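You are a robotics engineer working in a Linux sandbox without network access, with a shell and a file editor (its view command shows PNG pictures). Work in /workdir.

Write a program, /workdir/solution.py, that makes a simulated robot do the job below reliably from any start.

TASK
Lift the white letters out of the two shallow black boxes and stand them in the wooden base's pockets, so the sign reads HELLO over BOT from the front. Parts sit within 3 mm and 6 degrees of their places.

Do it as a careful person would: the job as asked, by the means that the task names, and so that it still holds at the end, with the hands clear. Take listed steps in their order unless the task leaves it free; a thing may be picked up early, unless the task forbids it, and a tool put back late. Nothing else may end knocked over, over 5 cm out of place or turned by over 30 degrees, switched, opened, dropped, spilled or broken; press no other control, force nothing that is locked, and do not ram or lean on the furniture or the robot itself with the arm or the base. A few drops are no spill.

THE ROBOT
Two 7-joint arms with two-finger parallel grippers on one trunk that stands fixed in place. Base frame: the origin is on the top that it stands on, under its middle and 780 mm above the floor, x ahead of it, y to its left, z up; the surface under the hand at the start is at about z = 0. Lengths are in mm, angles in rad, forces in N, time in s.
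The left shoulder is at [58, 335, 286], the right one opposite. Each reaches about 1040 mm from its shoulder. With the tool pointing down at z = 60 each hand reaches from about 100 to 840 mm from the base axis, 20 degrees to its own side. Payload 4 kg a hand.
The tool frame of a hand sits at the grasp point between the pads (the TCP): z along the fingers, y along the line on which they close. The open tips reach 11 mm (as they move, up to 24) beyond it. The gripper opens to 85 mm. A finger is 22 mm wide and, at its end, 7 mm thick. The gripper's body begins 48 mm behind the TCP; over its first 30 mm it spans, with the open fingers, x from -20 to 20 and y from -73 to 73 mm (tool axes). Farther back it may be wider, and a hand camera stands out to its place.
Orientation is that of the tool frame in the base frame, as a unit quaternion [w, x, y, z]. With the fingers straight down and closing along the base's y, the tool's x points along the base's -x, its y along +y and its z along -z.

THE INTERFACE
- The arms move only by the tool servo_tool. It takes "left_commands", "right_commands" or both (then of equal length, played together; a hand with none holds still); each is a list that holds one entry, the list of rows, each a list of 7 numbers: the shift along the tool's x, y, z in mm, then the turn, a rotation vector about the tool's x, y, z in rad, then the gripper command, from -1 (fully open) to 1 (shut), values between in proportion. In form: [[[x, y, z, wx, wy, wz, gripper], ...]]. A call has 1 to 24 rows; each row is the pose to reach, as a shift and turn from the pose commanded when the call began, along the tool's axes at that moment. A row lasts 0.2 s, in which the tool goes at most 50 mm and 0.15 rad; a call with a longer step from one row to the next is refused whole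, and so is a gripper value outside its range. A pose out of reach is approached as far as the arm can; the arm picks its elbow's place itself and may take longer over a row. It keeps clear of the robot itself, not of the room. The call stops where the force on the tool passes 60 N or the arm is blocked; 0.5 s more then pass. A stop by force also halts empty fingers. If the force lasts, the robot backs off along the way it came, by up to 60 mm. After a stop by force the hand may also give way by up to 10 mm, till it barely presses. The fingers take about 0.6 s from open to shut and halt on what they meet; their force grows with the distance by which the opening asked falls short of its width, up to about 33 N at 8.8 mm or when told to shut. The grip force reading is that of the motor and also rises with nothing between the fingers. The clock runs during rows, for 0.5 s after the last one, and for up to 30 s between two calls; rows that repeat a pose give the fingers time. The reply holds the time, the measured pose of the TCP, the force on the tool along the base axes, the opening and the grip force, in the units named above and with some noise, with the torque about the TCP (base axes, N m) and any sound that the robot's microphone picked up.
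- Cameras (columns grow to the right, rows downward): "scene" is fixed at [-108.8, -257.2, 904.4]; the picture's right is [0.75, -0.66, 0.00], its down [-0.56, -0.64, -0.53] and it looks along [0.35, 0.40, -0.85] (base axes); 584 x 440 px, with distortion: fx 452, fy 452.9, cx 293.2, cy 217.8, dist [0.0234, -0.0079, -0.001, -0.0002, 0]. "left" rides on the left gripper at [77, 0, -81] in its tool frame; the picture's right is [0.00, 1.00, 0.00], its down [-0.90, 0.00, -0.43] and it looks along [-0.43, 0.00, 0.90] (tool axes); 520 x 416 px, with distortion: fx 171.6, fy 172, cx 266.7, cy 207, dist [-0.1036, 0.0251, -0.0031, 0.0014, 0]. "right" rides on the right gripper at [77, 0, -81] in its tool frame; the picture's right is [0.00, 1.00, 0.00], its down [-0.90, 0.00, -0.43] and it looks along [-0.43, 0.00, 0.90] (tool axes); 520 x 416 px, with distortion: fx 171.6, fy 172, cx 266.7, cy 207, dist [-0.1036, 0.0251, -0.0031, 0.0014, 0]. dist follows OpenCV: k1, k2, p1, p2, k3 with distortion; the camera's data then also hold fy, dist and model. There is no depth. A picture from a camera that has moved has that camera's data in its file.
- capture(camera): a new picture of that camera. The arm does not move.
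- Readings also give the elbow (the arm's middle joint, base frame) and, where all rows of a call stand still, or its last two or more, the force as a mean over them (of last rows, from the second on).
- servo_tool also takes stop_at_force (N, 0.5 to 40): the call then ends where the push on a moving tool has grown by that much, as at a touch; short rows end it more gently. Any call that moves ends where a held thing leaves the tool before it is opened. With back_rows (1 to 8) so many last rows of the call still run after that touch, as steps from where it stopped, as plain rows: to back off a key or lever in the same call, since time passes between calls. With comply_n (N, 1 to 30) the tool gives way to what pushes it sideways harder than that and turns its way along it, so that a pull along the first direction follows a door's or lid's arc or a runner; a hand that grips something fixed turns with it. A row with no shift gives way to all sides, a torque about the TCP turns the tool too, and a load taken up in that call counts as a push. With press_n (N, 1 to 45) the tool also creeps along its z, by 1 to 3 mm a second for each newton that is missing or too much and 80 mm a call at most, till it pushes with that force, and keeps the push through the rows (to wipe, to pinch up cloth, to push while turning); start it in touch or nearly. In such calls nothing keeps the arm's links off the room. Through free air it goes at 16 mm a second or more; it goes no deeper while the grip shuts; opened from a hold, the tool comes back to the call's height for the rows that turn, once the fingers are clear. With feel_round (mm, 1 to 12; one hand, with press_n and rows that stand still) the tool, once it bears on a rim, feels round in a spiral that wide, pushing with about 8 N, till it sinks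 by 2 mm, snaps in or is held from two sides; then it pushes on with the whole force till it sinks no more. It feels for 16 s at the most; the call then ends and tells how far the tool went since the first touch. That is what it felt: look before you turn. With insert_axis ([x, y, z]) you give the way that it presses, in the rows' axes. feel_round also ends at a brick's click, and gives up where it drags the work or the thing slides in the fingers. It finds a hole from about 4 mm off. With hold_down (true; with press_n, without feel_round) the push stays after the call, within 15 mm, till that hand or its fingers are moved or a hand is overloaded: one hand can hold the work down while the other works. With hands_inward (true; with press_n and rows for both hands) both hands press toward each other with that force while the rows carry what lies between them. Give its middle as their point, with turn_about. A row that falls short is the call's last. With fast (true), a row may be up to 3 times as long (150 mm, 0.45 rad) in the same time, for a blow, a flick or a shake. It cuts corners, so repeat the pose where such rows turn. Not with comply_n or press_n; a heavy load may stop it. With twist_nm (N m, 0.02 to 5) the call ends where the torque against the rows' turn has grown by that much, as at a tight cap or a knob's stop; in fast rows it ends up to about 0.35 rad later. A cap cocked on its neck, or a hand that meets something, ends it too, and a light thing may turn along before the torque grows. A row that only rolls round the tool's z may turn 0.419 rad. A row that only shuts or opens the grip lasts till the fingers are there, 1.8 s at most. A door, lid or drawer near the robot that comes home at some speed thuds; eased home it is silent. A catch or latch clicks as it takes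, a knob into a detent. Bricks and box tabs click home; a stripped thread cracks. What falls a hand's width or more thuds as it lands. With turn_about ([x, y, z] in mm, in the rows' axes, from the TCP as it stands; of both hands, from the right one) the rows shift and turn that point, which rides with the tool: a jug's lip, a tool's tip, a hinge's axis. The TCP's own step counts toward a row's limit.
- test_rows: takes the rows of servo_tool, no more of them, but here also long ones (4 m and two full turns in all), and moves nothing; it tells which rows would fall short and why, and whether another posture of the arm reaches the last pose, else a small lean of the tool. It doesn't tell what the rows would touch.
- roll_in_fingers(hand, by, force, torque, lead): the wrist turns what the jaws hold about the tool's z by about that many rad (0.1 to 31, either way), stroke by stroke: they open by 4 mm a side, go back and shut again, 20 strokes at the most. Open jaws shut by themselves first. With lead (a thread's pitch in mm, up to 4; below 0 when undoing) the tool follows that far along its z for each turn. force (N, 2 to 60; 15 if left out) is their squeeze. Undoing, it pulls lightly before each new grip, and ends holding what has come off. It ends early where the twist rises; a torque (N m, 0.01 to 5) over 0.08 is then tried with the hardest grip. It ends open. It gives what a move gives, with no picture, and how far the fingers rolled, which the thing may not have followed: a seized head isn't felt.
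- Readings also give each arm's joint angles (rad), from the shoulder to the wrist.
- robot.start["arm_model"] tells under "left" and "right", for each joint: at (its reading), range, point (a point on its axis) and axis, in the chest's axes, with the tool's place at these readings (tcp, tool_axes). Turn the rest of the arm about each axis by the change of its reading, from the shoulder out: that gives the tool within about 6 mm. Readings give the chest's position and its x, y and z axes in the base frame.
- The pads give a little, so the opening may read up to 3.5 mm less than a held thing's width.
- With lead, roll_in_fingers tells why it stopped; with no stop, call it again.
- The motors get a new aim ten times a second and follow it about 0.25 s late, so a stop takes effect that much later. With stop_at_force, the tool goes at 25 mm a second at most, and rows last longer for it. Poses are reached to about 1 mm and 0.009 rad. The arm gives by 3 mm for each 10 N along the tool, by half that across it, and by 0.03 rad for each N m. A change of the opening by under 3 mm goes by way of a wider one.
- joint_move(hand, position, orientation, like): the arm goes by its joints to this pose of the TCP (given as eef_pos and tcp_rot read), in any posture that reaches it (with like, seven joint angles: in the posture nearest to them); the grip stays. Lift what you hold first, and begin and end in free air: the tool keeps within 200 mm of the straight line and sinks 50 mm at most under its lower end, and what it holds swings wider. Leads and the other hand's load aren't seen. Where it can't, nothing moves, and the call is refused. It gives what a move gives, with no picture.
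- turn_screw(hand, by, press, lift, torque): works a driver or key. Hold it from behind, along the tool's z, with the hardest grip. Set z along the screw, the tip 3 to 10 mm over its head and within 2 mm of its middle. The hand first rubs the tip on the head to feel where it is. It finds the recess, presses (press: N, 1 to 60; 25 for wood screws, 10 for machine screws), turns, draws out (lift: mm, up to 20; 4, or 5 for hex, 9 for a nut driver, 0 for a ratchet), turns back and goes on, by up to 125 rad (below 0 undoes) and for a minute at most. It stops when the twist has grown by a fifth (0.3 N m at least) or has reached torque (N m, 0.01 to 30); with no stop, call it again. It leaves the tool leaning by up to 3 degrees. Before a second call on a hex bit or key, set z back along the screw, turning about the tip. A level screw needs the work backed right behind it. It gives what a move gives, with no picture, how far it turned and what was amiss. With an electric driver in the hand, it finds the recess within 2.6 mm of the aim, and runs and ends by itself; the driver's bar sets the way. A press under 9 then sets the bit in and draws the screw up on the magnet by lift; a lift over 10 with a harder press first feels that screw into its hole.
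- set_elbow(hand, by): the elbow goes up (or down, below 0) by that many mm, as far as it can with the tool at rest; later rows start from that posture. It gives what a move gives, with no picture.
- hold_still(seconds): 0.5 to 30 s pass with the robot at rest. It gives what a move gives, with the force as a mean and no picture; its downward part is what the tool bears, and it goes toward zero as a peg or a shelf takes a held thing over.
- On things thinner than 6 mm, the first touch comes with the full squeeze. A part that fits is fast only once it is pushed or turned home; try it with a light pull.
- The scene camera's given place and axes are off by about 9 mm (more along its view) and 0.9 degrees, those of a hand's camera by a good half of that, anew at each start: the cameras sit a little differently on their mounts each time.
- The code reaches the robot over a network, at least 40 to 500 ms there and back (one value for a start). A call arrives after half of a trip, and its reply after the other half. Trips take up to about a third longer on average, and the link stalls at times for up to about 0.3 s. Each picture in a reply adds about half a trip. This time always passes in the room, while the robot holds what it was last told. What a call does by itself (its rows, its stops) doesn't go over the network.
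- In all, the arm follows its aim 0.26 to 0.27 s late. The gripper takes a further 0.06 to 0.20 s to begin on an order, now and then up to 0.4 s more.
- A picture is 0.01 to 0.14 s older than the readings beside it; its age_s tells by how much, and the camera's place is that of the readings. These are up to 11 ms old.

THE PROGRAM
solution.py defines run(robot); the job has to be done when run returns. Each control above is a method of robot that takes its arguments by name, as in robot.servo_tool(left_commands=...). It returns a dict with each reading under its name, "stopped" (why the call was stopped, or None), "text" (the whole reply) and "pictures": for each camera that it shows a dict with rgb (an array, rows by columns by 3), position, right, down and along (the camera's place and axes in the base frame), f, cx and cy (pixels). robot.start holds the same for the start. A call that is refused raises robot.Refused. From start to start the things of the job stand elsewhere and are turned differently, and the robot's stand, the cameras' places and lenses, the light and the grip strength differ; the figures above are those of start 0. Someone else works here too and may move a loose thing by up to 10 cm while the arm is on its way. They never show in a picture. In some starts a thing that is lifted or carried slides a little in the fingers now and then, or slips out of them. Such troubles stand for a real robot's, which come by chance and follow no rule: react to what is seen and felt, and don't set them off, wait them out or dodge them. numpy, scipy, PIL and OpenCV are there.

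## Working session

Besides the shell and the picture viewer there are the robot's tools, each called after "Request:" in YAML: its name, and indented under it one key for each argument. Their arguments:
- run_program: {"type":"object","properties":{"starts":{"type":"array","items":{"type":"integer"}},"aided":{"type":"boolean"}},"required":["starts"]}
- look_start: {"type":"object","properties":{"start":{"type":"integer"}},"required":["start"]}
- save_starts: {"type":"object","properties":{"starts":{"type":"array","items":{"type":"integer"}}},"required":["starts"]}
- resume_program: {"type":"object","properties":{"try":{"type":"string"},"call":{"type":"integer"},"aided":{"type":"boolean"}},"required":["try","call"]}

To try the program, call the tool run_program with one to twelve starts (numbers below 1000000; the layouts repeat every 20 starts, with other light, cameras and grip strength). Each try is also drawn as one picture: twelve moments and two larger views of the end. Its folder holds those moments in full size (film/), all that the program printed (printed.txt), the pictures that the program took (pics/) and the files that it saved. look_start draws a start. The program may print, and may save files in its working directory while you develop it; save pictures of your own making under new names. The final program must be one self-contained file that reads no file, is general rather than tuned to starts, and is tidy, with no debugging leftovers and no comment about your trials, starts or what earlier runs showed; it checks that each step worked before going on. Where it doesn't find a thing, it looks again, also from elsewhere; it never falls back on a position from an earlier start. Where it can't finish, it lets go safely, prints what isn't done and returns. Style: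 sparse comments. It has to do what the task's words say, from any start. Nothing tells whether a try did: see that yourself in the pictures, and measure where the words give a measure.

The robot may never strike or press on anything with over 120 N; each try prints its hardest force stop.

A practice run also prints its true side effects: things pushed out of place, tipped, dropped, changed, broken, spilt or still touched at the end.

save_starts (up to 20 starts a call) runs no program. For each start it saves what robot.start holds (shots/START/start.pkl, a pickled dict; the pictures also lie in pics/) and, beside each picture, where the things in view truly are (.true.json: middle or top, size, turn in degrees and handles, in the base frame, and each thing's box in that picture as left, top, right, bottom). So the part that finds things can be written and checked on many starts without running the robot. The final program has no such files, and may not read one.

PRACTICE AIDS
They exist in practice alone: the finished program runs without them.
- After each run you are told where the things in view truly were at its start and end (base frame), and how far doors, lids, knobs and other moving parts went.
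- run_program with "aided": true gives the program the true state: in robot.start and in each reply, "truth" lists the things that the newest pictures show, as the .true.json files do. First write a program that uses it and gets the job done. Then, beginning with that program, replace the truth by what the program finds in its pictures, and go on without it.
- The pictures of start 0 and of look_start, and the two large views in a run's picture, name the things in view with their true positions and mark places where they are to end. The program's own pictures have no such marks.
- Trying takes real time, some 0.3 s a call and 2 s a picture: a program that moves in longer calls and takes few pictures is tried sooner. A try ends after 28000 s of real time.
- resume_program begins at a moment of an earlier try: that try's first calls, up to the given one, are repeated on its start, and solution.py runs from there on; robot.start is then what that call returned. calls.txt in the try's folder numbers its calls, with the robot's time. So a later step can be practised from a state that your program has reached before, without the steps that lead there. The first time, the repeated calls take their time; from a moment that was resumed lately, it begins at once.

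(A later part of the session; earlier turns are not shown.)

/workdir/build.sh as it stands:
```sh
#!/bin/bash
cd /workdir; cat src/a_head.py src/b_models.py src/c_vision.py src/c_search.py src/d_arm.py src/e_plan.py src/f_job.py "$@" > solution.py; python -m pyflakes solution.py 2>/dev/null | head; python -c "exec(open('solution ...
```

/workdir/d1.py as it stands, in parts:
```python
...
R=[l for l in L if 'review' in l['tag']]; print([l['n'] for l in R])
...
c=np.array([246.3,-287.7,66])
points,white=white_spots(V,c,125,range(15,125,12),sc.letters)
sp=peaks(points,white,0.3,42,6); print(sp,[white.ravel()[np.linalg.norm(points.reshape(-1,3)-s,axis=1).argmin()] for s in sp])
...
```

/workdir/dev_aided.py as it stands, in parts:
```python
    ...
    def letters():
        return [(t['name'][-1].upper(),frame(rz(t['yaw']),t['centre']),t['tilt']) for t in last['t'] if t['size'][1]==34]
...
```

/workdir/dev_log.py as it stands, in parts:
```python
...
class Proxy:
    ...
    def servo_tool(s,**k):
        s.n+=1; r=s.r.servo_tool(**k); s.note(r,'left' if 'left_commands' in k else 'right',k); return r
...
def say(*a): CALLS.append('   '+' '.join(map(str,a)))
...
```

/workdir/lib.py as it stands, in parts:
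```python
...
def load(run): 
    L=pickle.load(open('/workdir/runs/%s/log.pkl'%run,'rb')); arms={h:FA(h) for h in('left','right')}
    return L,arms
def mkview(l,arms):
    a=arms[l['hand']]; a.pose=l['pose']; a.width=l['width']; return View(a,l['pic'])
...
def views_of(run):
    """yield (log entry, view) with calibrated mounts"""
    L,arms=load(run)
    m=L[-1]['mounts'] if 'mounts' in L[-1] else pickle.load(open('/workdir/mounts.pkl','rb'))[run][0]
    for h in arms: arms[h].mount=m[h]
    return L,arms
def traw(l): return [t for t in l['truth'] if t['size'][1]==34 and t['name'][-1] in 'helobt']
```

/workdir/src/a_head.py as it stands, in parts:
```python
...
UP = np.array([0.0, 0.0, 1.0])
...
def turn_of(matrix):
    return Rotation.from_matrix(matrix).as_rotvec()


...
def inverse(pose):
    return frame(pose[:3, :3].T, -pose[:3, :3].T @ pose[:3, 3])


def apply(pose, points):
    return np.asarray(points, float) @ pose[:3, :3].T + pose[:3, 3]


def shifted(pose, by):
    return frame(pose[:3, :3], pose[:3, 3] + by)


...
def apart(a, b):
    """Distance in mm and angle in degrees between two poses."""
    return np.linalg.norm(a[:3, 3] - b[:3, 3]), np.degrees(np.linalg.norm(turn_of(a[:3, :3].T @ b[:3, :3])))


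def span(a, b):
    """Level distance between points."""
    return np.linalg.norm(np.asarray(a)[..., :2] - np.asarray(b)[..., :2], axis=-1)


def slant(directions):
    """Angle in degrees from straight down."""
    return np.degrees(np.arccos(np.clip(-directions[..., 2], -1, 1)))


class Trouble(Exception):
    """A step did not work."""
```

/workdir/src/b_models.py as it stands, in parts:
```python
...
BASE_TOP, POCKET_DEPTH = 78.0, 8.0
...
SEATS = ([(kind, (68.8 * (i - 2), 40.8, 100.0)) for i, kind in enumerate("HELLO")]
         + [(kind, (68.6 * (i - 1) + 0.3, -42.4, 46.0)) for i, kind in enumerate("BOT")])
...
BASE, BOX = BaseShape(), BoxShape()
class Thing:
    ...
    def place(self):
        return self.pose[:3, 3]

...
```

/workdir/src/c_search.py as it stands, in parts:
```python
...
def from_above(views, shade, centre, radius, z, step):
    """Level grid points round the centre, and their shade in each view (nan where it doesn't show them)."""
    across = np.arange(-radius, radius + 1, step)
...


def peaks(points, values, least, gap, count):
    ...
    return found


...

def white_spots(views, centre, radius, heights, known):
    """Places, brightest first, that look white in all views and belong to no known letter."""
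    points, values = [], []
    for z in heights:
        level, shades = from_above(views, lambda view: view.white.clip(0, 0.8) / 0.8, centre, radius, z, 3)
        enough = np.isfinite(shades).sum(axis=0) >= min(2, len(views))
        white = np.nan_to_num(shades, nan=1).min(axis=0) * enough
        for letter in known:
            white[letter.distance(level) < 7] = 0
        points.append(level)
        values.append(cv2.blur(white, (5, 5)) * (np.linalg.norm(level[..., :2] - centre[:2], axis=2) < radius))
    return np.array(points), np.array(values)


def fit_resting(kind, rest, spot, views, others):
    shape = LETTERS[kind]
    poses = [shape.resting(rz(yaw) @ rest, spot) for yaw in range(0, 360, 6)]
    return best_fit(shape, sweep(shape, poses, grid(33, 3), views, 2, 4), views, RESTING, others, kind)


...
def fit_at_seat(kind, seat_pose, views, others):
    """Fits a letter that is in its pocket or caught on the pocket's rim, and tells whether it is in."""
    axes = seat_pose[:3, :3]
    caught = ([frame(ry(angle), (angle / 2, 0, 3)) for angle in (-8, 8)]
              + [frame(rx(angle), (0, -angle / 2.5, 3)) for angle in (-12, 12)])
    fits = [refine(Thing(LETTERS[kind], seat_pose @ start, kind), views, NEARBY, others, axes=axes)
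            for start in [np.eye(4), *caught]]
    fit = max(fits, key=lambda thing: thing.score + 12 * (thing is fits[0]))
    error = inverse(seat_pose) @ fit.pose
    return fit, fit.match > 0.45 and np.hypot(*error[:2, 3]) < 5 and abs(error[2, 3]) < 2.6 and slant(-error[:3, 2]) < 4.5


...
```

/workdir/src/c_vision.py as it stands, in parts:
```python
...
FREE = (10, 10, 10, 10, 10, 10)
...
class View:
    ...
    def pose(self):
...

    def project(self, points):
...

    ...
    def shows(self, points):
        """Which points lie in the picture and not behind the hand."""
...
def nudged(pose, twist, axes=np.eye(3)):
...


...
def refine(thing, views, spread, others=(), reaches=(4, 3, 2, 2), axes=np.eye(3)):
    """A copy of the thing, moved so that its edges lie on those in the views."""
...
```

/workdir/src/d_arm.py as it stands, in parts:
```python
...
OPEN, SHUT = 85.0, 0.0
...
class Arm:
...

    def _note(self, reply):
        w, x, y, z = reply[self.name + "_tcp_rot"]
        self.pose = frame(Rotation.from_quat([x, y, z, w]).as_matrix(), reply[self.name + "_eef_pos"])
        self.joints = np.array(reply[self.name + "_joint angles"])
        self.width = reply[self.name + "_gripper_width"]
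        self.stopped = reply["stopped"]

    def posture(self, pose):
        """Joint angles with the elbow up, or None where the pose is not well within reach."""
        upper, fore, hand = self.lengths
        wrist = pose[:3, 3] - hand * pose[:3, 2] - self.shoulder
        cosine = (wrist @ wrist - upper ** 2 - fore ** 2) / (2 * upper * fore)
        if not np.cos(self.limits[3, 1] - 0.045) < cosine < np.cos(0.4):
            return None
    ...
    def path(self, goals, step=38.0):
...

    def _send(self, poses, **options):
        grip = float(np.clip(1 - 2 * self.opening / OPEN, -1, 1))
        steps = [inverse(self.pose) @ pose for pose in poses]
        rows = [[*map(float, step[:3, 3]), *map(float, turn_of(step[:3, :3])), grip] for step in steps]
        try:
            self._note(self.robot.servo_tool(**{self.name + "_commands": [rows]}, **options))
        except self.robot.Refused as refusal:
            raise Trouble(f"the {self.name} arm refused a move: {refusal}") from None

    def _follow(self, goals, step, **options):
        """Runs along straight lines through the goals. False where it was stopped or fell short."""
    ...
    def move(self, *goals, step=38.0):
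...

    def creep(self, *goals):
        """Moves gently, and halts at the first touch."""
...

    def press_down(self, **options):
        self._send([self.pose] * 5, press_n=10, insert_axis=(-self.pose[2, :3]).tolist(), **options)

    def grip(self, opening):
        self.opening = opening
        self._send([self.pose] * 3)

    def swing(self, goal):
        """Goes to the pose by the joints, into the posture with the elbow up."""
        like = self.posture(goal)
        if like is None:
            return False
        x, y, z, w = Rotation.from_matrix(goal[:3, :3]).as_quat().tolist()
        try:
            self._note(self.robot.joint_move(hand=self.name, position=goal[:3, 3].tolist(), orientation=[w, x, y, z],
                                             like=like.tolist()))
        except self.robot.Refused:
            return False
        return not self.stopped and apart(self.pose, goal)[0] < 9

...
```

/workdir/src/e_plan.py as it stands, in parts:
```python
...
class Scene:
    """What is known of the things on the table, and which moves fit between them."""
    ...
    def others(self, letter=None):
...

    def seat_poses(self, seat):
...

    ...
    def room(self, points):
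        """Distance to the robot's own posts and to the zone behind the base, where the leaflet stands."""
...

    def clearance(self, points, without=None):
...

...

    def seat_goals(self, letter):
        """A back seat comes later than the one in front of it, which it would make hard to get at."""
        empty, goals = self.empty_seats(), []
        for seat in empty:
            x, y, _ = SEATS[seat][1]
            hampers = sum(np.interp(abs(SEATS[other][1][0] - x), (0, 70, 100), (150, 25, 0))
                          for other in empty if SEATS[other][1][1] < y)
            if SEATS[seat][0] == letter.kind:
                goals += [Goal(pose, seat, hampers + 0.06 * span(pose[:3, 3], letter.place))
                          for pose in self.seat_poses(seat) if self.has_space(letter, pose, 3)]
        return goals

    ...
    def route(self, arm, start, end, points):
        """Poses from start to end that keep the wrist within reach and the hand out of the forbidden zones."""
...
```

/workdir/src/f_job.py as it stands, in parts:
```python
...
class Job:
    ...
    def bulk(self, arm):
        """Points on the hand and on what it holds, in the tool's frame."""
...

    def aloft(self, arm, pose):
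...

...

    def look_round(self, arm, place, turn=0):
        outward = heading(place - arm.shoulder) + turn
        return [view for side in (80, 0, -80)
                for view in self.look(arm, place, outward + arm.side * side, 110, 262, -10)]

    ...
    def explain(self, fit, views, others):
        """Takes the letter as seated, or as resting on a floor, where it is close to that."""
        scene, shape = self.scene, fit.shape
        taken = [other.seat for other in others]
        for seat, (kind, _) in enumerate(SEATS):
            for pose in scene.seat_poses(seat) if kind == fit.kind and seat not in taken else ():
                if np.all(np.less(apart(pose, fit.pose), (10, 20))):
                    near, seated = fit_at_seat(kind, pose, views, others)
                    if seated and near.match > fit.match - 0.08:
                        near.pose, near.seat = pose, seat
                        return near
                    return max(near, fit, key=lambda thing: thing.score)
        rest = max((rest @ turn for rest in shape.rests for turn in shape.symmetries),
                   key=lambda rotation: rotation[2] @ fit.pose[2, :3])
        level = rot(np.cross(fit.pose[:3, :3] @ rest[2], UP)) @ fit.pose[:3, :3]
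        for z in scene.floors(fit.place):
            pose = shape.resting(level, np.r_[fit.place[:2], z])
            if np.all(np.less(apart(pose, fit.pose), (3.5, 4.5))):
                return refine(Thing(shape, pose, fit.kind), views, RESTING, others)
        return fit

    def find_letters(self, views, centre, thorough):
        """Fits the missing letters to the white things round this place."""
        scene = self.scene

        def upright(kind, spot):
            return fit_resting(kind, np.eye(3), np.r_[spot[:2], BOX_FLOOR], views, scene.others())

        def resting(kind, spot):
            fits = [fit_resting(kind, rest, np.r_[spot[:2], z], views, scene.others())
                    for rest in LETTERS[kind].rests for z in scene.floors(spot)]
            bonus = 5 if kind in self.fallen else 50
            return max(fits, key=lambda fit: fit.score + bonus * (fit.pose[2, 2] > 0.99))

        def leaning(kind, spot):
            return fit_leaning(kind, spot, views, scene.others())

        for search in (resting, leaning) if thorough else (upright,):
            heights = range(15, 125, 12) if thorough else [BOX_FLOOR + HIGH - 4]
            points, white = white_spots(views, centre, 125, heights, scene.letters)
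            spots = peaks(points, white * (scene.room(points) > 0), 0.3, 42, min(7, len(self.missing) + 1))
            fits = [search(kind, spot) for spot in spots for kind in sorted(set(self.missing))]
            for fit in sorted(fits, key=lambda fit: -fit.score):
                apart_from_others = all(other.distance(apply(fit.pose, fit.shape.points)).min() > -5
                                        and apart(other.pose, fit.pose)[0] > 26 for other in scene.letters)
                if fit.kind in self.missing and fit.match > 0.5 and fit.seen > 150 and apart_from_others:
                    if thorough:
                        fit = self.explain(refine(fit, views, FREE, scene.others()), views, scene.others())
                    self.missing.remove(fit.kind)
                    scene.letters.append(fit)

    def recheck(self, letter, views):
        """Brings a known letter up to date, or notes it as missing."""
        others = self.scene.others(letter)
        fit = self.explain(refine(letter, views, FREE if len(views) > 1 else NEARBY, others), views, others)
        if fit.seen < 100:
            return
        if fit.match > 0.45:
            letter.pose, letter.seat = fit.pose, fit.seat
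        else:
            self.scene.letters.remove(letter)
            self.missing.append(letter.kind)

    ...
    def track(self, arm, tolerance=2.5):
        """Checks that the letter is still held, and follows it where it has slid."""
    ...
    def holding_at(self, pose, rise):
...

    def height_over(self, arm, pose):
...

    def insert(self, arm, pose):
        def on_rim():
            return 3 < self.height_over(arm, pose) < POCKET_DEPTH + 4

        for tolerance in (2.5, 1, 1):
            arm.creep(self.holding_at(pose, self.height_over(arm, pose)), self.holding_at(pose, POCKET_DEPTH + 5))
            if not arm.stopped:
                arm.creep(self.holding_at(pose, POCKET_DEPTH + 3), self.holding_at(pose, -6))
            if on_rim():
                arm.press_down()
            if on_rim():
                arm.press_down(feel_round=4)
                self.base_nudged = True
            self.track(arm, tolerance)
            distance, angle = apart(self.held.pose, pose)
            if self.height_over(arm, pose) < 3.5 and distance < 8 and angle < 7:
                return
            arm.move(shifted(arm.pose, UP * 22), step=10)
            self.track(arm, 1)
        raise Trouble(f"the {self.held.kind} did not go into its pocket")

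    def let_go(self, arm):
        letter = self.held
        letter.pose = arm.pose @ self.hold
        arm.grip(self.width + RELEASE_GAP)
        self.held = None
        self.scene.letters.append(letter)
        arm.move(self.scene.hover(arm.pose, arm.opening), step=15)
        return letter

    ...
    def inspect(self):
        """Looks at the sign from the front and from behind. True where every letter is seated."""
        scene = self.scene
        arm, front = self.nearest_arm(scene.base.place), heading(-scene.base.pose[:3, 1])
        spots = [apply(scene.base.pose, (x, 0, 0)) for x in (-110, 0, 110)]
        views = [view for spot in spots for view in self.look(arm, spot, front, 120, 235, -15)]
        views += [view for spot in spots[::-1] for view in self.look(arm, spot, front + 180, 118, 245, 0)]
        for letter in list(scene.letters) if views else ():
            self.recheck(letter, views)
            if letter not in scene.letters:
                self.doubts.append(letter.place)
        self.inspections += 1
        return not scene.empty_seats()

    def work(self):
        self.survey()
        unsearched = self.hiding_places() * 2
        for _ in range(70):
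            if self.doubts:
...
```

```bash
cd /workdir && cat > ed.py <<'EOF'
A='src/d_arm.py'; J='src/f_job.py'; V='src/c_vision.py'; S='src/c_search.py'; P='src/e_plan.py'; M='src/b_models.py'; D='dev_log.py'
def sub(path,old,new):
    s=open(path).read(); assert s.count(old)==1,(path,s.count(old),old); open(path,'w').write(s.replace(old,new))
def between(path,a,b,new):
    s=open(path).read(); i=s.index(a); j=s.index(b,i); open(path,'w').write(s[:i]+new+s[j:])
EOF
python - <<'EOF'
from ed import *
between(S,'def white_spots','def fit_resting','''def white_spots(views, centre, radius, heights, known):
    """Points in free space round the centre, and how white they look in the views that no known letter blocks."""
    masked = {view: np.float32(view.white.clip(0, 0.8) / 0.8) for view in views}
    for view, letter in itertools.product(views, [thing for thing in known if thing.kind]):
        corners = apply(letter.pose, 1.05 * letter.shape.corners)
        if view.shows(corners).any():
            cv2.fillConvexPoly(masked[view], cv2.convexHull(np.int32(view.project(corners).clip(-999, 1999))), np.nan)
    points, values = [], []
    for z in heights:
        level, shades = from_above(views, masked.get, centre, radius, z, 3)
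        white = np.nan_to_num(shades, nan=1).min(axis=0) * (np.isfinite(shades).sum(axis=0) >= min(2, len(views)))
        for thing in known:
            white[thing.distance(level) < 3] = 0
        points.append(level)
        values.append(cv2.blur(white, (5, 5)) * (span(level, centre) < radius))
    return np.array(points), np.array(values)


''')
sub(S,'''    return fit, fit.match > 0.45 and np.hypot(*error[:2, 3]) < 5 and abs(error[2, 3]) < 2.6 and slant(-error[:3, 2]) < 4.5
''','''    level = slant(-error[:3, 2]) < (7.5 if kind == "O" else 4.5)
    return fit, level and fit.match > 0.45 and np.hypot(*error[:2, 3]) < 5 and abs(error[2, 3]) < 2.6
''')
sub(P,'''    def seat_goals(self''','''    def admits(self, letter):
        """Whether a letter could be there without running into what is known."""
        points = apply(letter.pose, letter.shape.points)
        return self.clearance(points) > -10 and all(
            other.distance(points).min() > -5 and apart(other.pose, letter.pose)[0] > 26 for other in self.letters)

    def seat_goals(self''')
between(J,'            points, white = white_spots','    def recheck','''            points, white = white_spots(views, centre, 125, heights, scene.others())
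            spots = peaks(points, white * (scene.room(points) > 0), 0.3, 42, min(7, len(self.missing) + 2))
            fits = [search(kind, spot) for spot in spots for kind in sorted(set(self.missing))]
            for fit in sorted(fits, key=lambda fit: -fit.score):
                if thorough and fit.kind in self.missing:
                    fit = self.explain(refine(fit, views, FREE, scene.others()), views, scene.others())
                if fit.kind in self.missing and fit.match > 0.5 and fit.seen > 150 and scene.admits(fit):
                    self.missing.remove(fit.kind)
                    scene.letters.append(fit)

''')
sub(J,'''                        near.pose, near.seat = pose, seat
''','''                        near.pose, near.seat = shifted(pose, (near.place - pose[:3, 3]) * [1, 1, 0]), seat
''')
sub(J,'''                self.doubts.append(letter.place)
        self.inspections += 1
''','''                self.doubts.append(letter.place)
        seated = [letter for letter in scene.letters if letter.seat is not None]
        offsets = [letter.place - scene.seat_poses(letter.seat)[0][:3, 3] for letter in seated]
        for letter, offset in zip(seated, offsets):
            if span(offset, np.median(offsets, axis=0)) > 2:
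                letter.seat = None
        self.inspections += 1
''')
between(J,'    def insert','    def let_go','''    def insert(self, arm, pose):
        for attempt in range(4):
            arm.creep(self.holding_at(pose, self.height_over(arm, pose)), self.holding_at(pose, POCKET_DEPTH + 5))
            if not arm.stopped:
                arm.creep(self.holding_at(pose, POCKET_DEPTH + 3), self.holding_at(pose, -6))
            if 3 < self.height_over(arm, pose) < POCKET_DEPTH + 4:
                arm.press_down()
            if attempt and 5 < self.height_over(arm, pose) < POCKET_DEPTH + 4:
                arm.press_down(feel_round=4)
                self.base_nudged = True
            self.track(arm, 1 if attempt or self.height_over(arm, pose) > 3 else 2.5)
            distance, angle = apart(self.held.pose, pose)
            if self.height_over(arm, pose) < 3.5 and distance < 8 and angle < 7:
                return
            arm.move(shifted(arm.pose, UP * 22), step=10)
            self.track(arm, 1)
        raise Trouble(f"the {self.held.kind} did not go into its pocket")

''')
sub(A,'''    def _note(self, reply):
''','''    def _note(self, reply, asked=None):
''')
sub(A,'''        self.stopped = reply["stopped"]
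''','''        self.stopped = reply["stopped"]

        # Rows count from the commanded pose, round which the measured one scatters.
        self.commanded = self.pose
        if asked is not None and not self.stopped and apart(asked, self.pose)[0] < 3:
            error = np.r_[self.pose[:3, 3] - asked[:3, 3], turn_of(self.pose[:3, :3] @ asked[:3, :3].T)]
            self.commanded = nudged(asked, 0.25 * error)
''')
sub(A,'''        steps = [inverse(self.pose) @ pose for pose in poses]''','''        steps = [inverse(self.commanded) @ pose for pose in poses]''')
sub(A,'''            self._note(self.robot.servo_tool(**{self.name + "_commands": [rows]}, **options))
''','''            reply = self.robot.servo_tool(**{self.name + "_commands": [rows]}, **options)
''')
sub(A,'''refusal}") from None
''','''refusal}") from None
        self._note(reply, None if "press_n" in options else poses[-1])
''')
sub(A,'''self._send([self.pose] * 5, press_n''','''self._send([self.commanded] * 5, press_n''')
sub(A,'''        self._send([self.pose] * 3)''','''        self._send([self.commanded] * 3)''')
sub(A,'''                                             like=like.tolist()))''','''                                             like=like.tolist()), goal)''')
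EOF
cat > dev_drop.py <<'EOF'

# ---- dev only: deliberate drops
_put=Job.put
def put(s,arm,goal):
    if 'rng' not in DEV: DEV['rng']=np.random.default_rng(int(abs(s.scene.base.place.sum())*1000)%99991); DEV['drops']=sorted(DEV['rng'].choice(8,2,replace=False)); DEV['n']=-1
    DEV['n']+=1; rng=DEV['rng']
    if DEV['n'] in DEV['drops']:
        end=s.aloft(arm,s.holding_at(goal.pose,38)); path=arm.path(s.scene.route(arm,s.aloft(arm,arm.pose),end,s.bulk(arm)),30)
        t=rng.choice([0,rng.random(),rng.random(),rng.random(),rng.random(),1]); k=int(t*(len(path)-1)); arm.move(path[k],step=30)
        arm.grip(s.width+6); arm.grip(SHUT); say('DROP',s.held.kind,round(t,2),arm.pose[:3,3]); print('DROP',s.held.kind,round(t,2),arm.pose[:3,3])
        raise Trouble('dropped on purpose')
    return _put(s,arm,goal)
Job.put=put
EOF
sed -i 's/range(15,125,12),sc.letters)/range(15,125,12),sc.others())/' d1.py; python d1.py | sed -n 5p
cat > s8.py <<'EOF'
from lib import *
import sys
class J(Job):
    def __init__(s): s.missing=[k for k,_ in SEATS]; s.fallen=set()
class A: shoulder=np.array([58,335,286.])
for run in sys.argv[1:]:
    L,arms=views_of(run.split('/')[-1]); R=[l for l in L if 'look_round' in l['tag'] and 'survey' in l['tag']]
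    j=J(); j.scene=sc=Scene(Thing(BASE,L[-1]['base']),[A]); sc.boxes=[Thing(BOX,p) for p in L[-1]['boxes']]
    for g in (R[:3],R[3:]):
        V=[mkview(l,arms) for l in g]; j.find_letters(V,min(sc.boxes,key=lambda b:span(b.place,g[0]['pose'][:3,3])).place,False)
    T=[t for l in R for t in traw(l)]
    print(run[-3:],j.missing,[(l.kind,round(float(min(np.linalg.norm(l.place-t['centre']) for t in T if t['name'][-1]==l.kind.lower())),1)) for l in sc.letters])
EOF
python s8.py runs/009_*
```

```text
[array([ 250.3, -256.7,   75. ]), array([ 271.3, -250.7,  111. ]), array([ 124.3, -283.7,  123. ]), array([ 148.3, -220.7,   15. ]), array([ 187.3, -190.7,   99. ]), array([ 163.3, -199.7,   63. ])] [np.float32(1.0), np.float32(0.7807574), np.float32(0.71721876), np.float32(0.6111439), np.float32(0.6010539), np.float32(0.59079975)]
301 [] [('O', 1.1), ('H', 0.2), ('B', 0.9), ('L', 0.9), ('T', 1.5), ('O', 0.9), ('L', 0.3), ('E', 1.1)]
302 [] [('H', 0.7), ('O', 1.1), ('B', 0.9), ('L', 0.8), ('T', 0.8), ('O', 1.0), ('E', 0.6), ('L', 0.7)]
304 [] [('H', 0.8), ('B', 0.6), ('O', 1.1), ('L', 0.5), ('T', 1.3), ('E', 0.7), ('O', 1.0), ('L', 1.2)]
305 [] [('O', 0.8), ('H', 1.2), ('B', 0.8), ('L', 0.3), ('T', 1.1), ('O', 0.6), ('E', 0.8), ('L', 0.5)]
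306 [] [('H', 1.8), ('O', 1.4), ('B', 1.3), ('L', 1.4), ('T', 1.2), ('O', 1.9), ('E', 1.6), ('L', 1.7)]
308 [] [('H', 0.8), ('O', 0.6), ('B', 1.8), ('L', 1.7), ('T', 0.9), ('E', 1.3), ('O', 1.3), ('L', 0.8)]
309 [] [('H', 0.2), ('O', 0.5), ('B', 0.4), ('L', 0.4), ('T', 0.6), ('O', 0.3), ('L', 0.7), ('E', 0.6)]
311 [] [('H', 1.0), ('O', 1.1), ('B', 0.3), ('L', 0.4), ('T', 1.5), ('E', 0.9), ('O', 1.2), ('L', 1.2)]
```

```bash
cd /workdir && ./build.sh dev_log.py dev_drop.py
```

```text
1472 solution.py
```

Request:
run_program:
  starts: [312,313,314,315,316,317,318,319]
  aided: true

```text
start 312: the program ran to its end; ended at 3381 s after 1111 calls; force stops 0; side effects: none; picture: runs/010_start312/film.png
truly, at the start (base frame, mm): letter h middle [318.0, -318.0, 66.0], turned -87.0 degrees; letter e middle [208.0, 387.0, 66.0], turned 112.0 degrees; letter l middle [234.0, -235.0, 66.0], turned -91.0 degrees; letter l middle [326.0, 340.0, 66.0], turned -55.0 degrees; letter o middle [260.0, 311.0, 66.0], turned -113.0 degrees; letter b middle [240.0, -335.0, 66.0], turned -140.0 degrees; letter o middle [316.0, -233.0, 66.0], turned -1.0 degrees; letter t middle [284.0, 417.0, 66.0], turned -71.0 degrees; sign leaflet middle [500.0, 235.0, 133.0], turned -90.0 degrees; letter m middle [511.0, -38.0, 30.0], turned -98.0 degrees; stepped sign base middle [265.0, 30.0, 39.0], turned -90.0 degrees; letter w middle [609.0, -384.0, 72.0], turned -101.0 degrees; letter a middle [590.0, -314.0, 72.0], turned -11.0 degrees; letter r middle [591.0, -254.0, 72.0], turned -101.0 degrees; small letter s middle [653.0, -330.0, 64.0], turned -14.0 degrees; capital letter s middle [642.0, -268.0, 72.0], turned -105.0 degrees
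truly, at the end (base frame, mm): letter h middle [307.0, 168.0, 100.0], turned 90.0 degrees; letter e middle [306.0, 98.0, 100.0], turned -90.0 degrees; letter l middle [306.0, -40.0, 100.0], turned -90.0 degrees; letter l middle [277.0, -277.0, 48.0], turned 90.0 degrees; letter o middle [222.0, 27.0, 46.0], turned 89.0 degrees; letter b middle [221.0, 100.0, 46.0], turned -90.0 degrees; letter o middle [306.0, -109.0, 100.0], turned 89.0 degrees; letter t middle [223.0, -40.0, 46.0], turned 90.0 degrees; shallow letter box middle [262.0, 362.0, 33.0], turned -68.0 degrees
DROP L 0.7 [309.9 119.6 205.9]
Retrying: dropped on purpose
DROP E 0.79 [292.5 166.  244.1]
Retrying: dropped on purpose
Retrying: the L is not where it was seen
Not done: the L of HELLO
calls 1111 pics 358 cpu 3468 feels 0 presses 1

start 313: the program ran to its end; ended at 798 s after 299 calls; force stops 0; side effects: none; picture: runs/010_start313/film.png
truly, at the start (base frame, mm): letter h middle [294.0, -333.0, 66.0], turned -81.0 degrees; letter e middle [264.0, 402.0, 66.0], turned -135.0 degrees; letter l middle [203.0, -258.0, 66.0], turned -85.0 degrees; letter l middle [307.0, 291.0, 66.0], turned -11.0 degrees; letter o middle [227.0, 326.0, 66.0], turned -87.0 degrees; letter b middle [213.0, -343.0, 66.0], turned -82.0 degrees; letter o middle [284.0, -248.0, 66.0], turned 5.0 degrees; letter t middle [325.0, 375.0, 66.0], turned -105.0 degrees; letter m middle [511.0, -38.0, 30.0], turned -98.0 degrees; letter w middle [609.0, -384.0, 72.0], turned -101.0 degrees; letter a middle [590.0, -314.0, 72.0], turned -11.0 degrees; sign leaflet middle [500.0, 235.0, 133.0], turned -90.0 degrees; small letter s middle [653.0, -330.0, 64.0], turned -14.0 degrees; letter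 box middle [616.0, -333.0, 47.0], turned -102.0 degrees; letter r middle [591.0, -254.0, 72.0], turned -101.0 degrees; capital letter s middle [642.0, -268.0, 72.0], turned -105.0 degrees
truly, at the end (base frame, mm): letter h middle [391.0, 174.0, 34.0], turned 87.0 degrees; letter e middle [306.0, 98.0, 100.0], turned -90.0 degrees; letter l middle [306.0, 31.0, 100.0], turned -90.0 degrees; letter l middle [306.0, -40.0, 100.0], turned -90.0 degrees; letter o middle [306.0, -107.0, 100.0], turned 90.0 degrees; letter b middle [223.0, 100.0, 46.0], turned -90.0 degrees; letter o middle [223.0, 30.0, 46.0], turned -90.0 degrees; letter t middle [223.0, -38.0, 46.0], turned 90.0 degrees; shallow letter box middle [276.0, 342.0, 33.0], turned -102.0 degrees
DROP O 0.31 [ 269.9 -181.5  180.7]
Retrying: dropped on purpose
DROP H 1.0 [302.7 181.2 208.4]
Retrying: dropped on purpose
Not done: the H of HELLO
calls 299 pics 88 cpu 535 feels 0 presses 0

start 314: the program ran to its end; ended at 766 s after 314 calls; force stops 0; side effects: none; picture: runs/010_start314/film.png
truly, at the start (base frame, mm): letter h middle [379.0, -306.0, 66.0], turned -81.0 degrees; letter e middle [235.0, 442.0, 66.0], turned 80.0 degrees; letter l middle [290.0, -216.0, 66.0], turned -82.0 degrees; letter l middle [300.0, 343.0, 66.0], turned -9.0 degrees; letter o middle [207.0, 358.0, 66.0], turned -76.0 degrees; letter b middle [293.0, -304.0, 66.0], turned -46.0 degrees; letter o middle [368.0, -221.0, 66.0], turned 5.0 degrees; letter t middle [315.0, 427.0, 66.0], turned -103.0 degrees; letter m middle [561.0, 12.0, 30.0], turned -98.0 degrees; sign leaflet middle [550.0, 285.0, 133.0], turned -90.0 degrees; letter a middle [640.0, -264.0, 72.0], turned -11.0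 degrees; stepped sign base middle [315.0, 80.0, 39.0], turned -90.0 degrees; letter w middle [659.0, -334.0, 72.0], turned -101.0 degrees; shallow letter box middle [333.0, -268.0, 33.0], turned -83.0 degrees; letter r middle [641.0, -204.0, 72.0], turned -101.0 degrees; capital letter s middle [692.0, -218.0, 72.0], turned -105.0 degrees
truly, at the end (base frame, mm): letter h middle [355.0, 218.0, 100.0], turned 90.0 degrees; letter e middle [355.0, 149.0, 100.0], turned -90.0 degrees; letter l middle [356.0, 80.0, 100.0], turned -91.0 degrees; letter l middle [356.0, 10.0, 100.0], turned -90.0 degrees; letter o middle [357.0, -59.0, 100.0], turned 90.0 degrees; letter b middle [272.0, 148.0, 46.0], turned -90.0 degrees; letter o middle [273.0, 80.0, 46.0], turned 90.0 degrees; letter t middle [273.0, 12.0, 46.0], turned 90.0 degrees; shallow letter box middle [267.0, 392.0, 33.0], turned -100.0 degrees
DROP T 0.63 [289.  163.8 181.7]
Retrying: dropped on purpose
DROP T 0.0 [268.5 175.  221.7]
Retrying: dropped on purpose
The sign reads HELLO over BOT.
calls 314 pics 91 cpu 158 feels 0 presses 0

start 315: the program ran to its end; ended at 1678 s after 540 calls; force stops 0; side effects: none; picture: runs/010_start315/film.png
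truly, at the start (base frame, mm): letter h middle [349.0, -328.0, 66.0], turned -81.0 degrees; letter e middle [241.0, 415.0, 66.0], turned 86.0 degrees; letter l middle [257.0, -252.0, 66.0], turned -85.0 degrees; letter l middle [300.0, 298.0, 66.0], turned -19.0 degrees; letter o middle [223.0, 326.0, 66.0], turned -107.0 degrees; letter b middle [279.0, -329.0, 66.0], turned -154.0 degrees; letter o middle [326.0, -246.0, 66.0], turned 122.0 degrees; letter t middle [329.0, 409.0, 66.0], turned -95.0 degrees; letter a middle [640.0, -314.0, 72.0], turned -11.0 degrees; shallow letter box middle [303.0, -290.0, 33.0], turned -83.0 degrees; letter r middle [641.0, -254.0, 72.0], turned -101.0 degrees; letter w middle [659.0, -384.0, 72.0], turned -101.0 degrees; capital letter s middle [692.0, -268.0, 72.0], turned -105.0 degrees; letter m middle [561.0, -38.0, 30.0], turned -98.0 degrees; stepped sign base middle [315.0, 30.0, 39.0], turned -90.0 degrees; small letter s middle [703.0, -330.0, 64.0], turned -14.0 degrees
truly, at the end (base frame, mm): letter h middle [357.0, 168.0, 100.0], turned -90.0 degrees; letter e middle [357.0, 99.0, 100.0], turned -91.0 degrees; letter l middle [356.0, -38.0, 100.0], turned -90.0 degrees; letter l middle [356.0, 30.0, 100.0], turned -91.0 degrees; letter o middle [355.0, -109.0, 100.0], turned 89.0 degrees; letter b middle [273.0, 99.0, 46.0], turned -90.0 degrees; letter o middle [273.0, 29.0, 46.0], turned -90.0 degrees; letter t middle [272.0, -38.0, 46.0], turned 90.0 degrees; shallow letter box middle [276.0, 353.0, 33.0], turned -110.0 degrees
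DROP L 1.0 [355.2 -30.1 210.3]
Retrying: dropped on purpose
DROP O 0.31 [254.3 244.8 227.9]
Retrying: dropped on purpose
The sign reads HELLO over BOT.
calls 540 pics 166 cpu 1204 feels 0 presses 0

start 316: the program ran to its end; ended at 679 s after 265 calls; force stops 0; side effects: none; picture: runs/010_start316/film.png
truly, at the start (base frame, mm): letter h middle [320.0, -395.0, 66.0], turned -109.0 degrees; letter e middle [263.0, 342.0, 66.0], turned 101.0 degrees; letter l middle [265.0, -269.0, 66.0], turned 134.0 degrees; letter l middle [360.0, 273.0, 66.0], turned 12.0 degrees; letter o middle [279.0, 257.0, 66.0], turned -76.0 degrees; letter b middle [244.0, -365.0, 66.0], turned -110.0 degrees; letter o middle [352.0, -315.0, 66.0], turned -23.0 degrees; letter t middle [344.0, 357.0, 66.0], turned -82.0 degrees; sign leaflet middle [550.0, 185.0, 133.0], turned -90.0 degrees; stepped sign base middle [315.0, -20.0, 39.0], turned -90.0 degrees; letter m middle [561.0, -88.0, 30.0], turned -98.0 degrees; letter w middle [659.0, -434.0, 72.0], turned -101.0 degrees; letter a middle [640.0, -364.0, 72.0], turned -11.0 degrees; shallow letter box middle [298.0, -340.0, 33.0], turned -111.0 degrees; letter r middle [641.0, -304.0, 72.0], turned -101.0 degrees; small letter s middle [703.0, -380.0, 64.0], turned -14.0 degrees
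truly, at the end (base frame, mm): letter h middle [355.0, 118.0, 100.0], turned -90.0 degrees; letter e middle [357.0, 49.0, 100.0], turned -90.0 degrees; letter l middle [356.0, -90.0, 100.0], turned -90.0 degrees; letter l middle [356.0, -20.0, 100.0], turned -90.0 degrees; letter o middle [273.0, -20.0, 46.0], turned -90.0 degrees; letter b middle [272.0, 49.0, 46.0], turned -90.0 degrees; letter o middle [357.0, -156.0, 100.0], turned 90.0 degrees; letter t middle [273.0, -89.0, 46.0], turned -90.0 degrees
DROP O 0.07 [ 352.5 -312.2  181.8]
Retrying: dropped on purpose
DROP O 1.0 [ 356.6 -158.5  179.7]
Retrying: dropped on purpose
The sign reads HELLO over BOT.
calls 265 pics 83 cpu 221 feels 0 presses 1

start 317: the program ran to its end; ended at 654 s after 263 calls; force stops 0; side effects: none; picture: runs/010_start317/film.png
truly, at the start (base frame, mm): letter h middle [316.0, -271.0, 66.0], turned 34.0 degrees; letter e middle [188.0, 415.0, 66.0], turned -169.0 degrees; letter l middle [245.0, -211.0, 66.0], turned -86.0 degrees; letter l middle [295.0, 378.0, 66.0], turned 16.0 degrees; letter o middle [216.0, 357.0, 66.0], turned -72.0 degrees; letter b middle [254.0, -297.0, 66.0], turned -83.0 degrees; letter o middle [327.0, -203.0, 66.0], turned 4.0 degrees; letter t middle [273.0, 461.0, 66.0], turned -78.0 degrees; letter w middle [659.0, -334.0, 72.0], turned -101.0 degrees; letter a middle [640.0, -264.0, 72.0], turned -11.0 degrees; sign leaflet middle [550.0, 285.0, 133.0], turned -90.0 degrees; stepped sign base middle [315.0, 80.0, 39.0], turned -90.0 degrees; letter r middle [641.0, -204.0, 72.0], turned -101.0 degrees; small letter s middle [703.0, -280.0, 64.0], turned -14.0 degrees; capital letter s middle [692.0, -218.0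, 72.0], turned -105.0 degrees; letter box middle [666.0, -283.0, 47.0], turned -102.0 degrees
truly, at the end (base frame, mm): letter h middle [357.0, 218.0, 100.0], turned 90.0 degrees; letter e middle [357.0, 148.0, 100.0], turned -90.0 degrees; letter l middle [357.0, 11.0, 100.0], turned -90.0 degrees; letter l middle [357.0, 79.0, 100.0], turned -90.0 degrees; letter o middle [273.0, 79.0, 46.0], turned -90.0 degrees; letter b middle [320.0, -255.0, 66.0], turned 134.0 degrees; letter o middle [356.0, -57.0, 100.0], turned -90.0 degrees; letter t middle [272.0, 11.0, 46.0], turned 90.0 degrees; shallow letter box middle [244.0, 409.0, 33.0], turned -75.0 degrees
DROP O 0.69 [ 347.5 -100.6  201.4]
Retrying: dropped on purpose
Retrying: the L is not where it was seen
DROP B 0.33 [ 256.3 -159.6  233.7]
Retrying: dropped on purpose
Not done: the B of BOT
calls 263 pics 80 cpu 481 feels 1 presses 3

start 318: the program ran to its end; ended at 993 s after 405 calls; force stops 0; side effects: none; picture: runs/010_start318/film.png
truly, at the start (base frame, mm): letter h middle [272.0, -347.0, 66.0], turned 164.0 degrees; letter e middle [272.0, 379.0, 66.0], turned 103.0 degrees; letter l middle [231.0, -246.0, 66.0], turned -144.0 degrees; letter l middle [365.0, 322.0, 66.0], turned -129.0 degrees; letter o middle [292.0, 295.0, 66.0], turned -74.0 degrees; letter b middle [207.0, -326.0, 66.0], turned -115.0 degrees; letter o middle [296.0, -274.0, 66.0], turned -80.0 degrees; letter t middle [352.0, 397.0, 66.0], turned -80.0 degrees; letter w middle [659.0, -384.0, 72.0], turned -101.0 degrees; letter a middle [640.0, -314.0, 72.0], turned -11.0 degrees; letter r middle [641.0, -254.0, 72.0], turned -101.0 degrees; small letter s middle [703.0, -330.0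, 64.0], turned -14.0 degrees; letter box middle [666.0, -333.0, 47.0], turned -102.0 degrees; capital letter s middle [692.0, -268.0, 72.0], turned -105.0 degrees; letter m middle [561.0, -38.0, 30.0], turned -98.0 degrees; stepped sign base middle [315.0, 30.0, 39.0], turned -90.0 degrees
truly, at the end (base frame, mm): letter h middle [357.0, 168.0, 100.0], turned -90.0 degrees; letter e middle [356.0, 98.0, 100.0], turned -90.0 degrees; letter l middle [355.0, -39.0, 100.0], turned -90.0 degrees; letter l middle [355.0, 29.0, 100.0], turned -90.0 degrees; letter o middle [273.0, 30.0, 46.0], turned -90.0 degrees; letter b middle [272.0, 98.0, 46.0], turned -90.0 degrees; letter o middle [356.0, -108.0, 100.0], turned 90.0 degrees; letter t middle [272.0, -39.0, 46.0], turned -90.0 degrees
DROP L 0.4 [ 281.7 -161.5  214.6]
Retrying: dropped on purpose
DROP L 0.12 [368.4 322.7 205.2]
Retrying: dropped on purpose
Retrying: the right arm did not arrive (out of reach)
Retrying: the L is not where it was seen
The sign reads HELLO over BOT.
calls 405 pics 119 cpu 209 feels 0 presses 0

start 319: the program ran to its end; ended at 700 s after 295 calls; force stops 0; side effects: none; picture: runs/010_start319/film.png
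truly, at the start (base frame, mm): letter h middle [372.0, -432.0, 66.0], turned -96.0 degrees; letter e middle [211.0, 295.0, 66.0], turned 91.0 degrees; letter l middle [273.0, -394.0, 66.0], turned -74.0 degrees; letter l middle [294.0, 210.0, 66.0], turned 2.0 degrees; letter o middle [212.0, 209.0, 66.0], turned -86.0 degrees; letter b middle [293.0, -456.0, 66.0], turned -14.0 degrees; letter o middle [351.0, -368.0, 66.0], turned 16.0 degrees; letter t middle [274.0, 271.0, 66.0], turned 164.0 degrees; shallow letter box middle [325.0, -422.0, 33.0], turned -72.0 degrees; sign leaflet middle [550.0, 135.0, 133.0], turned -90.0 degrees; stepped sign base middle [315.0, -70.0, 39.0], turned -90.0 degrees; letter m middle [561.0, -138.0, 30.0], turned -98.0 degrees; letter a middle [640.0, -414.0, 72.0], turned -11.0 degrees; letter r middle [641.0, -354.0, 72.0], turned -101.0 degrees; letter w middle [659.0, -484.0, 72.0], turned -101.0 degrees; capital letter s middle [692.0, -368.0, 72.0], turned -105.0 degrees
truly, at the end (base frame, mm): letter h middle [355.0, 67.0, 100.0], turned 90.0 degrees; letter e middle [356.0, -1.0, 100.0], turned -90.0 degrees; letter l middle [355.0, -70.0, 100.0], turned -90.0 degrees; letter l middle [355.0, -139.0, 100.0], turned -90.0 degrees; letter o middle [272.0, -71.0, 46.0], turned -90.0 degrees; letter b middle [273.0, 0.0, 46.0], turned -90.0 degrees; letter o middle [356.0, -208.0, 100.0], turned 90.0 degrees; letter t middle [272.0, -139.0, 46.0], turned 91.0 degrees; shallow letter box middle [325.0, -422.0, 33.0], turned -72.0 degrees
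DROP L 0.58 [ 315.7 -206.4  209.8]
Retrying: dropped on purpose
DROP E 0.37 [260.3 191.1 215.8]
Retrying: dropped on purpose
The sign reads HELLO over BOT.
calls 295 pics 93 cpu 173 feels 0 presses 1
```

```bash
cd /workdir; cat > ev.py <<'EOF'
import sys,pickle,re
run=sys.argv[1]; L=pickle.load(open(run+'/log.pkl','rb')); byn={l['n']:l for l in L}
n=0; last=None; lim=int(sys.argv[2]) if len(sys.argv)>2 else 60; k=0; on=False
for line in open(run+'/trace.txt'):
    m=re.match(r'(\d+) ',line)
    if m: n=int(m[1]); continue
    w=line.split()[0]
    if w=='DROP': on=True
    if w in('hold','recheck','base') or not on: continue
    if w=='found':
        T={(t['name'][-1],*t['centre'],t['yaw'],t['tilt']) for l in L if n-6<=l['n']<=n+1 for t in l['truth'] or [] if t['size'][1]==34 and t['name'][-1] in 'helobt' and (t['tilt'] or t['centre'][2] not in(46,100,66))}
        line=line.rstrip()[-200:]+' TRUTH '+str(T)
    print(n,line.strip()[:330]); k+=1
    if k>lim: break
EOF
for s in 312 313 317; do echo "#### $s"; python ev.py runs/010_start$s 22; done
```

```text
#### 312
161 DROP L 0.7 [309.9 119.6 205.9]
163 review [309.9 119.6 205.9]
175 found [('L', [234.0, -235.0, 66.0], 0.74, 1), ('E', [208.0, 387.0, 66.0], 0.73, 1), ('L', [246.0, 84.0, 66.0], 0.58, 80)] missing ['B'] TRUTH {('l', 246.0, 84.0, 65.0, 154.0, 80)}
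175 review [ 276.1 -276.8    0. ]
185 found [('L', [234.0, -235.0, 66.0], 0.74, 1), ('E', [208.0, 387.0, 66.0], 0.73, 1), ('L', [246.0, 84.0, 66.0], 0.58, 80)] missing ['B'] TRUTH {('l', 246.0, 84.0, 65.0, 154.0, 80)}
185 review [265.4 359.   -0. ]
195 found [('L', [234.0, -235.0, 66.0], 0.74, 1), ('E', [209.0, 387.0, 66.0], 0.73, 1), ('L', [246.0, 84.0, 66.0], 0.58, 80)] missing ['B'] TRUTH {('l', 246.0, 84.0, 65.0, 154.0, 80)}
195 review [265.5 129.3  -0.1]
214 found [('L', [234.0, -235.0, 66.0], 0.74, 1), ('E', [209.0, 387.0, 66.0], 0.73, 1), ('L', [246.0, 84.0, 66.0], 0.58, 80)] missing [] TRUTH {('l', 246.0, 84.0, 65.0, 154.0, 80)}
214 == right L [ 234.2 -235.2   65.9] -> 3 [305.9 -39.5 100.1] grasp [-10.3   0.   12.4] 34 lean 10.0
237 == left E [208.5 386.8  65.7] -> 1 [306.3  98.1  99.9] grasp [-24.5   0.   34.4] 34 lean 31.0
253 DROP E 0.79 [292.5 166.  244.1]
255 review [292.5 166.  244.1]
269 found [('L', [246.0, 84.0, 65.0], 0.58, 80)] missing ['E'] TRUTH {('l', 246.0, 84.0, 65.0, 154.0, 80), ('e', 115.0, 166.0, 30.0, -66.0, 0)}
269 review [ 276.1 -276.8    0. ]
278 found [('L', [246.0, 84.0, 65.0], 0.58, 80)] missing ['E'] TRUTH {('l', 246.0, 84.0, 65.0, 154.0, 80), ('e', 115.0, 166.0, 30.0, -66.0, 0)}
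278 review [265.4 359.   -0. ]
287 found [('L', [246.0, 84.0, 65.0], 0.58, 80)] missing ['E'] TRUTH {('l', 246.0, 84.0, 65.0, 154.0, 80), ('e', 115.0, 166.0, 30.0, -66.0, 0)}
287 review [265.5 129.3  -0.1]
302 found [('L', [246.0, 84.0, 66.0], 0.58, 80), ('E', [116.0, 166.0, 30.0], 0.67, 0)] missing [] TRUTH {('l', 246.0, 84.0, 65.0, 154.0, 80), ('e', 115.0, 166.0, 30.0, -66.0, 0)}
302 == left E [116.  166.4  29.6] -> 1 [306.3  98.1  99.9] grasp [ 0.7  0.  10.2] 34 lean 15.0
320 == left L [245.7  84.1  65.9] -> None [ 276.1 -276.8   47.4] grasp [-37.2   7.9   0. ] 60 lean 14.0
335 == right L [ 275.4 -273.8   47.8] -> None [ 276.1 -276.8   47.4] grasp [-20.2   0.  -18.2] 34 lean 10.0
#### 313
57 DROP O 0.31 [ 269.9 -181.5  180.7]
59 review [ 269.9 -181.5  180.7]
73 ', [324.0, 376.0, 66.0], 0.88, 0), ('E', [264.0, 403.0, 66.0], 0.77, 0), ('O', [227.0, 326.0, 66.0], 0.79, 0), ('L', [307.0, 292.0, 66.0], 0.78, 0), ('O', [205.0, -173.0, 45.0], 0.65, 102)] missing [] TRUTH {('o', 204.0, -173.0, 45.0, -111.0, 105)}
73 == left T [324.3 375.7  66. ] -> 7 [222.7 -38.7  46. ] grasp [-9.5  0.  17.2] 34 lean 5.0
94 == left L [306.9 291.7  66.2] -> 3 [306.  -38.4  99.9] grasp [-8.  0.  6.] 34 lean 0.0
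111 == left O [227.3 326.   66.4] -> 4 [ 306.3 -107.1   99.9] grasp [-17.9   0.   15.1] 34 lean 30.0
129 == right H [ 294.5 -332.8   65.6] -> 0 [305.3 168.  100. ] grasp [-14.   0.  10.] 34 lean 0.0
147 DROP H 1.0 [302.7 181.2 208.4]
149 review [302.7 181.2 208.4]
170 213.0, -343.0, 66.0], 0.74, 0), ('L', [203.0, -258.0, 66.0], 0.75, 1), ('E', [264.0, 403.0, 66.0], 0.77, 0), ('O', [205.0, -173.0, 45.0], 0.65, 102), ('H', [391.0, 175.0, 33.0], 0.82, 137)] missing [] TRUTH {('h', 391.0, 174.0, 34.0, 87.0, 137), ('o', 204.0, -173.0, 45.0, -111.0, 105)}
170 == left B [ 213.3 -342.9   65.7] -> 5 [222.3  98.5  46.1] grasp [-3.9  0.  21.7] 34 lean 5.0
198 == left E [263.9 402.8  65.9] -> 1 [305.5  99.2 100. ] grasp [ 4.8  0.  14.5] 34 lean 5.0
216 == right L [ 202.9 -258.4   65.9] -> 2 [305.8  30.4  99.9] grasp [-13.2   0.    9.3] 34 lean 25.0
236 == right O [ 204.5 -172.9   45. ] -> None [ 216.  -338.1   66.8] grasp [ -6.4 -12.6   0. ] 60 lean 20.0
253 == right O [ 216.  -339.5   66.7] -> None [275.2 341.8  65.9] grasp [-6.2  0.  -5.4] 34 lean 48.0
271 == left O [276.2 342.9  66.6] -> 6 [222.5  29.9  46.1] grasp [-11.    0.   16.3] 34 lean 10.0
#### 317
80 DROP O 0.69 [ 347.5 -100.6  201.4]
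82 review [ 347.5 -100.6  201.4]
100 ', [246.0, -211.0, 66.0], 0.67, 1), ('E', [188.0, 415.0, 66.0], 0.77, 0), ('O', [216.0, 357.0, 66.0], 0.79, 0), ('L', [295.0, 378.0, 66.0], 0.76, 1), ('O', [329.0, -130.0, 88.0], 0.79, 46)] missing [] TRUTH {('o', 328.0, -129.0, 88.0, 96.0, 44)}
100 == right O [ 328.6 -129.6   88.2] -> 4 [355.7 -57.9  99.9] grasp [-4.8  0.  13.2] 34 lean 26.0
121 == right L [ 245.8 -211.2   65.8] -> 3 [356.1  10.9  99.9] grasp [-10.8   0.    9.1] 34 lean 5.0
126 review [ 245.8 -211.2   65.8]
131 B', [254.0, -296.0, 66.0], 0.69, 0), ('E', [188.0, 415.0, 66.0], 0.77, 0), ('O', [216.0, 357.0, 66.0], 0.79, 0), ('L', [295.0, 378.0, 66.0], 0.76, 1), ('L', [289.0, -192.0, 66.0], 0.73, 0)] missing [] TRUTH set()
131 == right L [ 288.8 -192.1   66.1] -> 3 [356.1  10.9  99.9] grasp [-8.  0.  6.] 34 lean 0.0
149 == right H [ 315.8 -270.5   66.2] -> 0 [357.  217.3 100. ] grasp [14.  0.  6.] 34 lean 0.0
166 == right B [ 254.3 -296.2   65.8] -> 5 [273.4 148.4  46.1] grasp [-14.9   0.   35. ] 34 lean 20.0
178 DROP B 0.33 [ 256.3 -159.6  233.7]
180 review [ 256.3 -159.6  233.7]
186 found [('E', [188.0, 415.0, 66.0], 0.77, 0), ('O', [216.0, 357.0, 66.0], 0.79, 0), ('L', [295.0, 378.0, 66.0], 0.76, 1), ('B', [321.0, -255.0, 66.0], 0.78, 179)] missing [] TRUTH {('b', 320.0, -255.0, 66.0, 134.0, 180)}
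186 == right O [216.1 357.1  66.1] -> 6 [273.1  79.8  46. ] grasp [-3.1  0.  17.7] 34 lean 10.0
203 == left L [295.3 377.8  65.9] -> 2 [356.4  79.7 100. ] grasp [-9.4  0.   6.8] 34 lean 4.0
225 == left E [188.2 414.9  65.6] -> 1 [356.7 148.5 100. ] grasp [-13.3   0.   10.9] 34 lean 15.0
```

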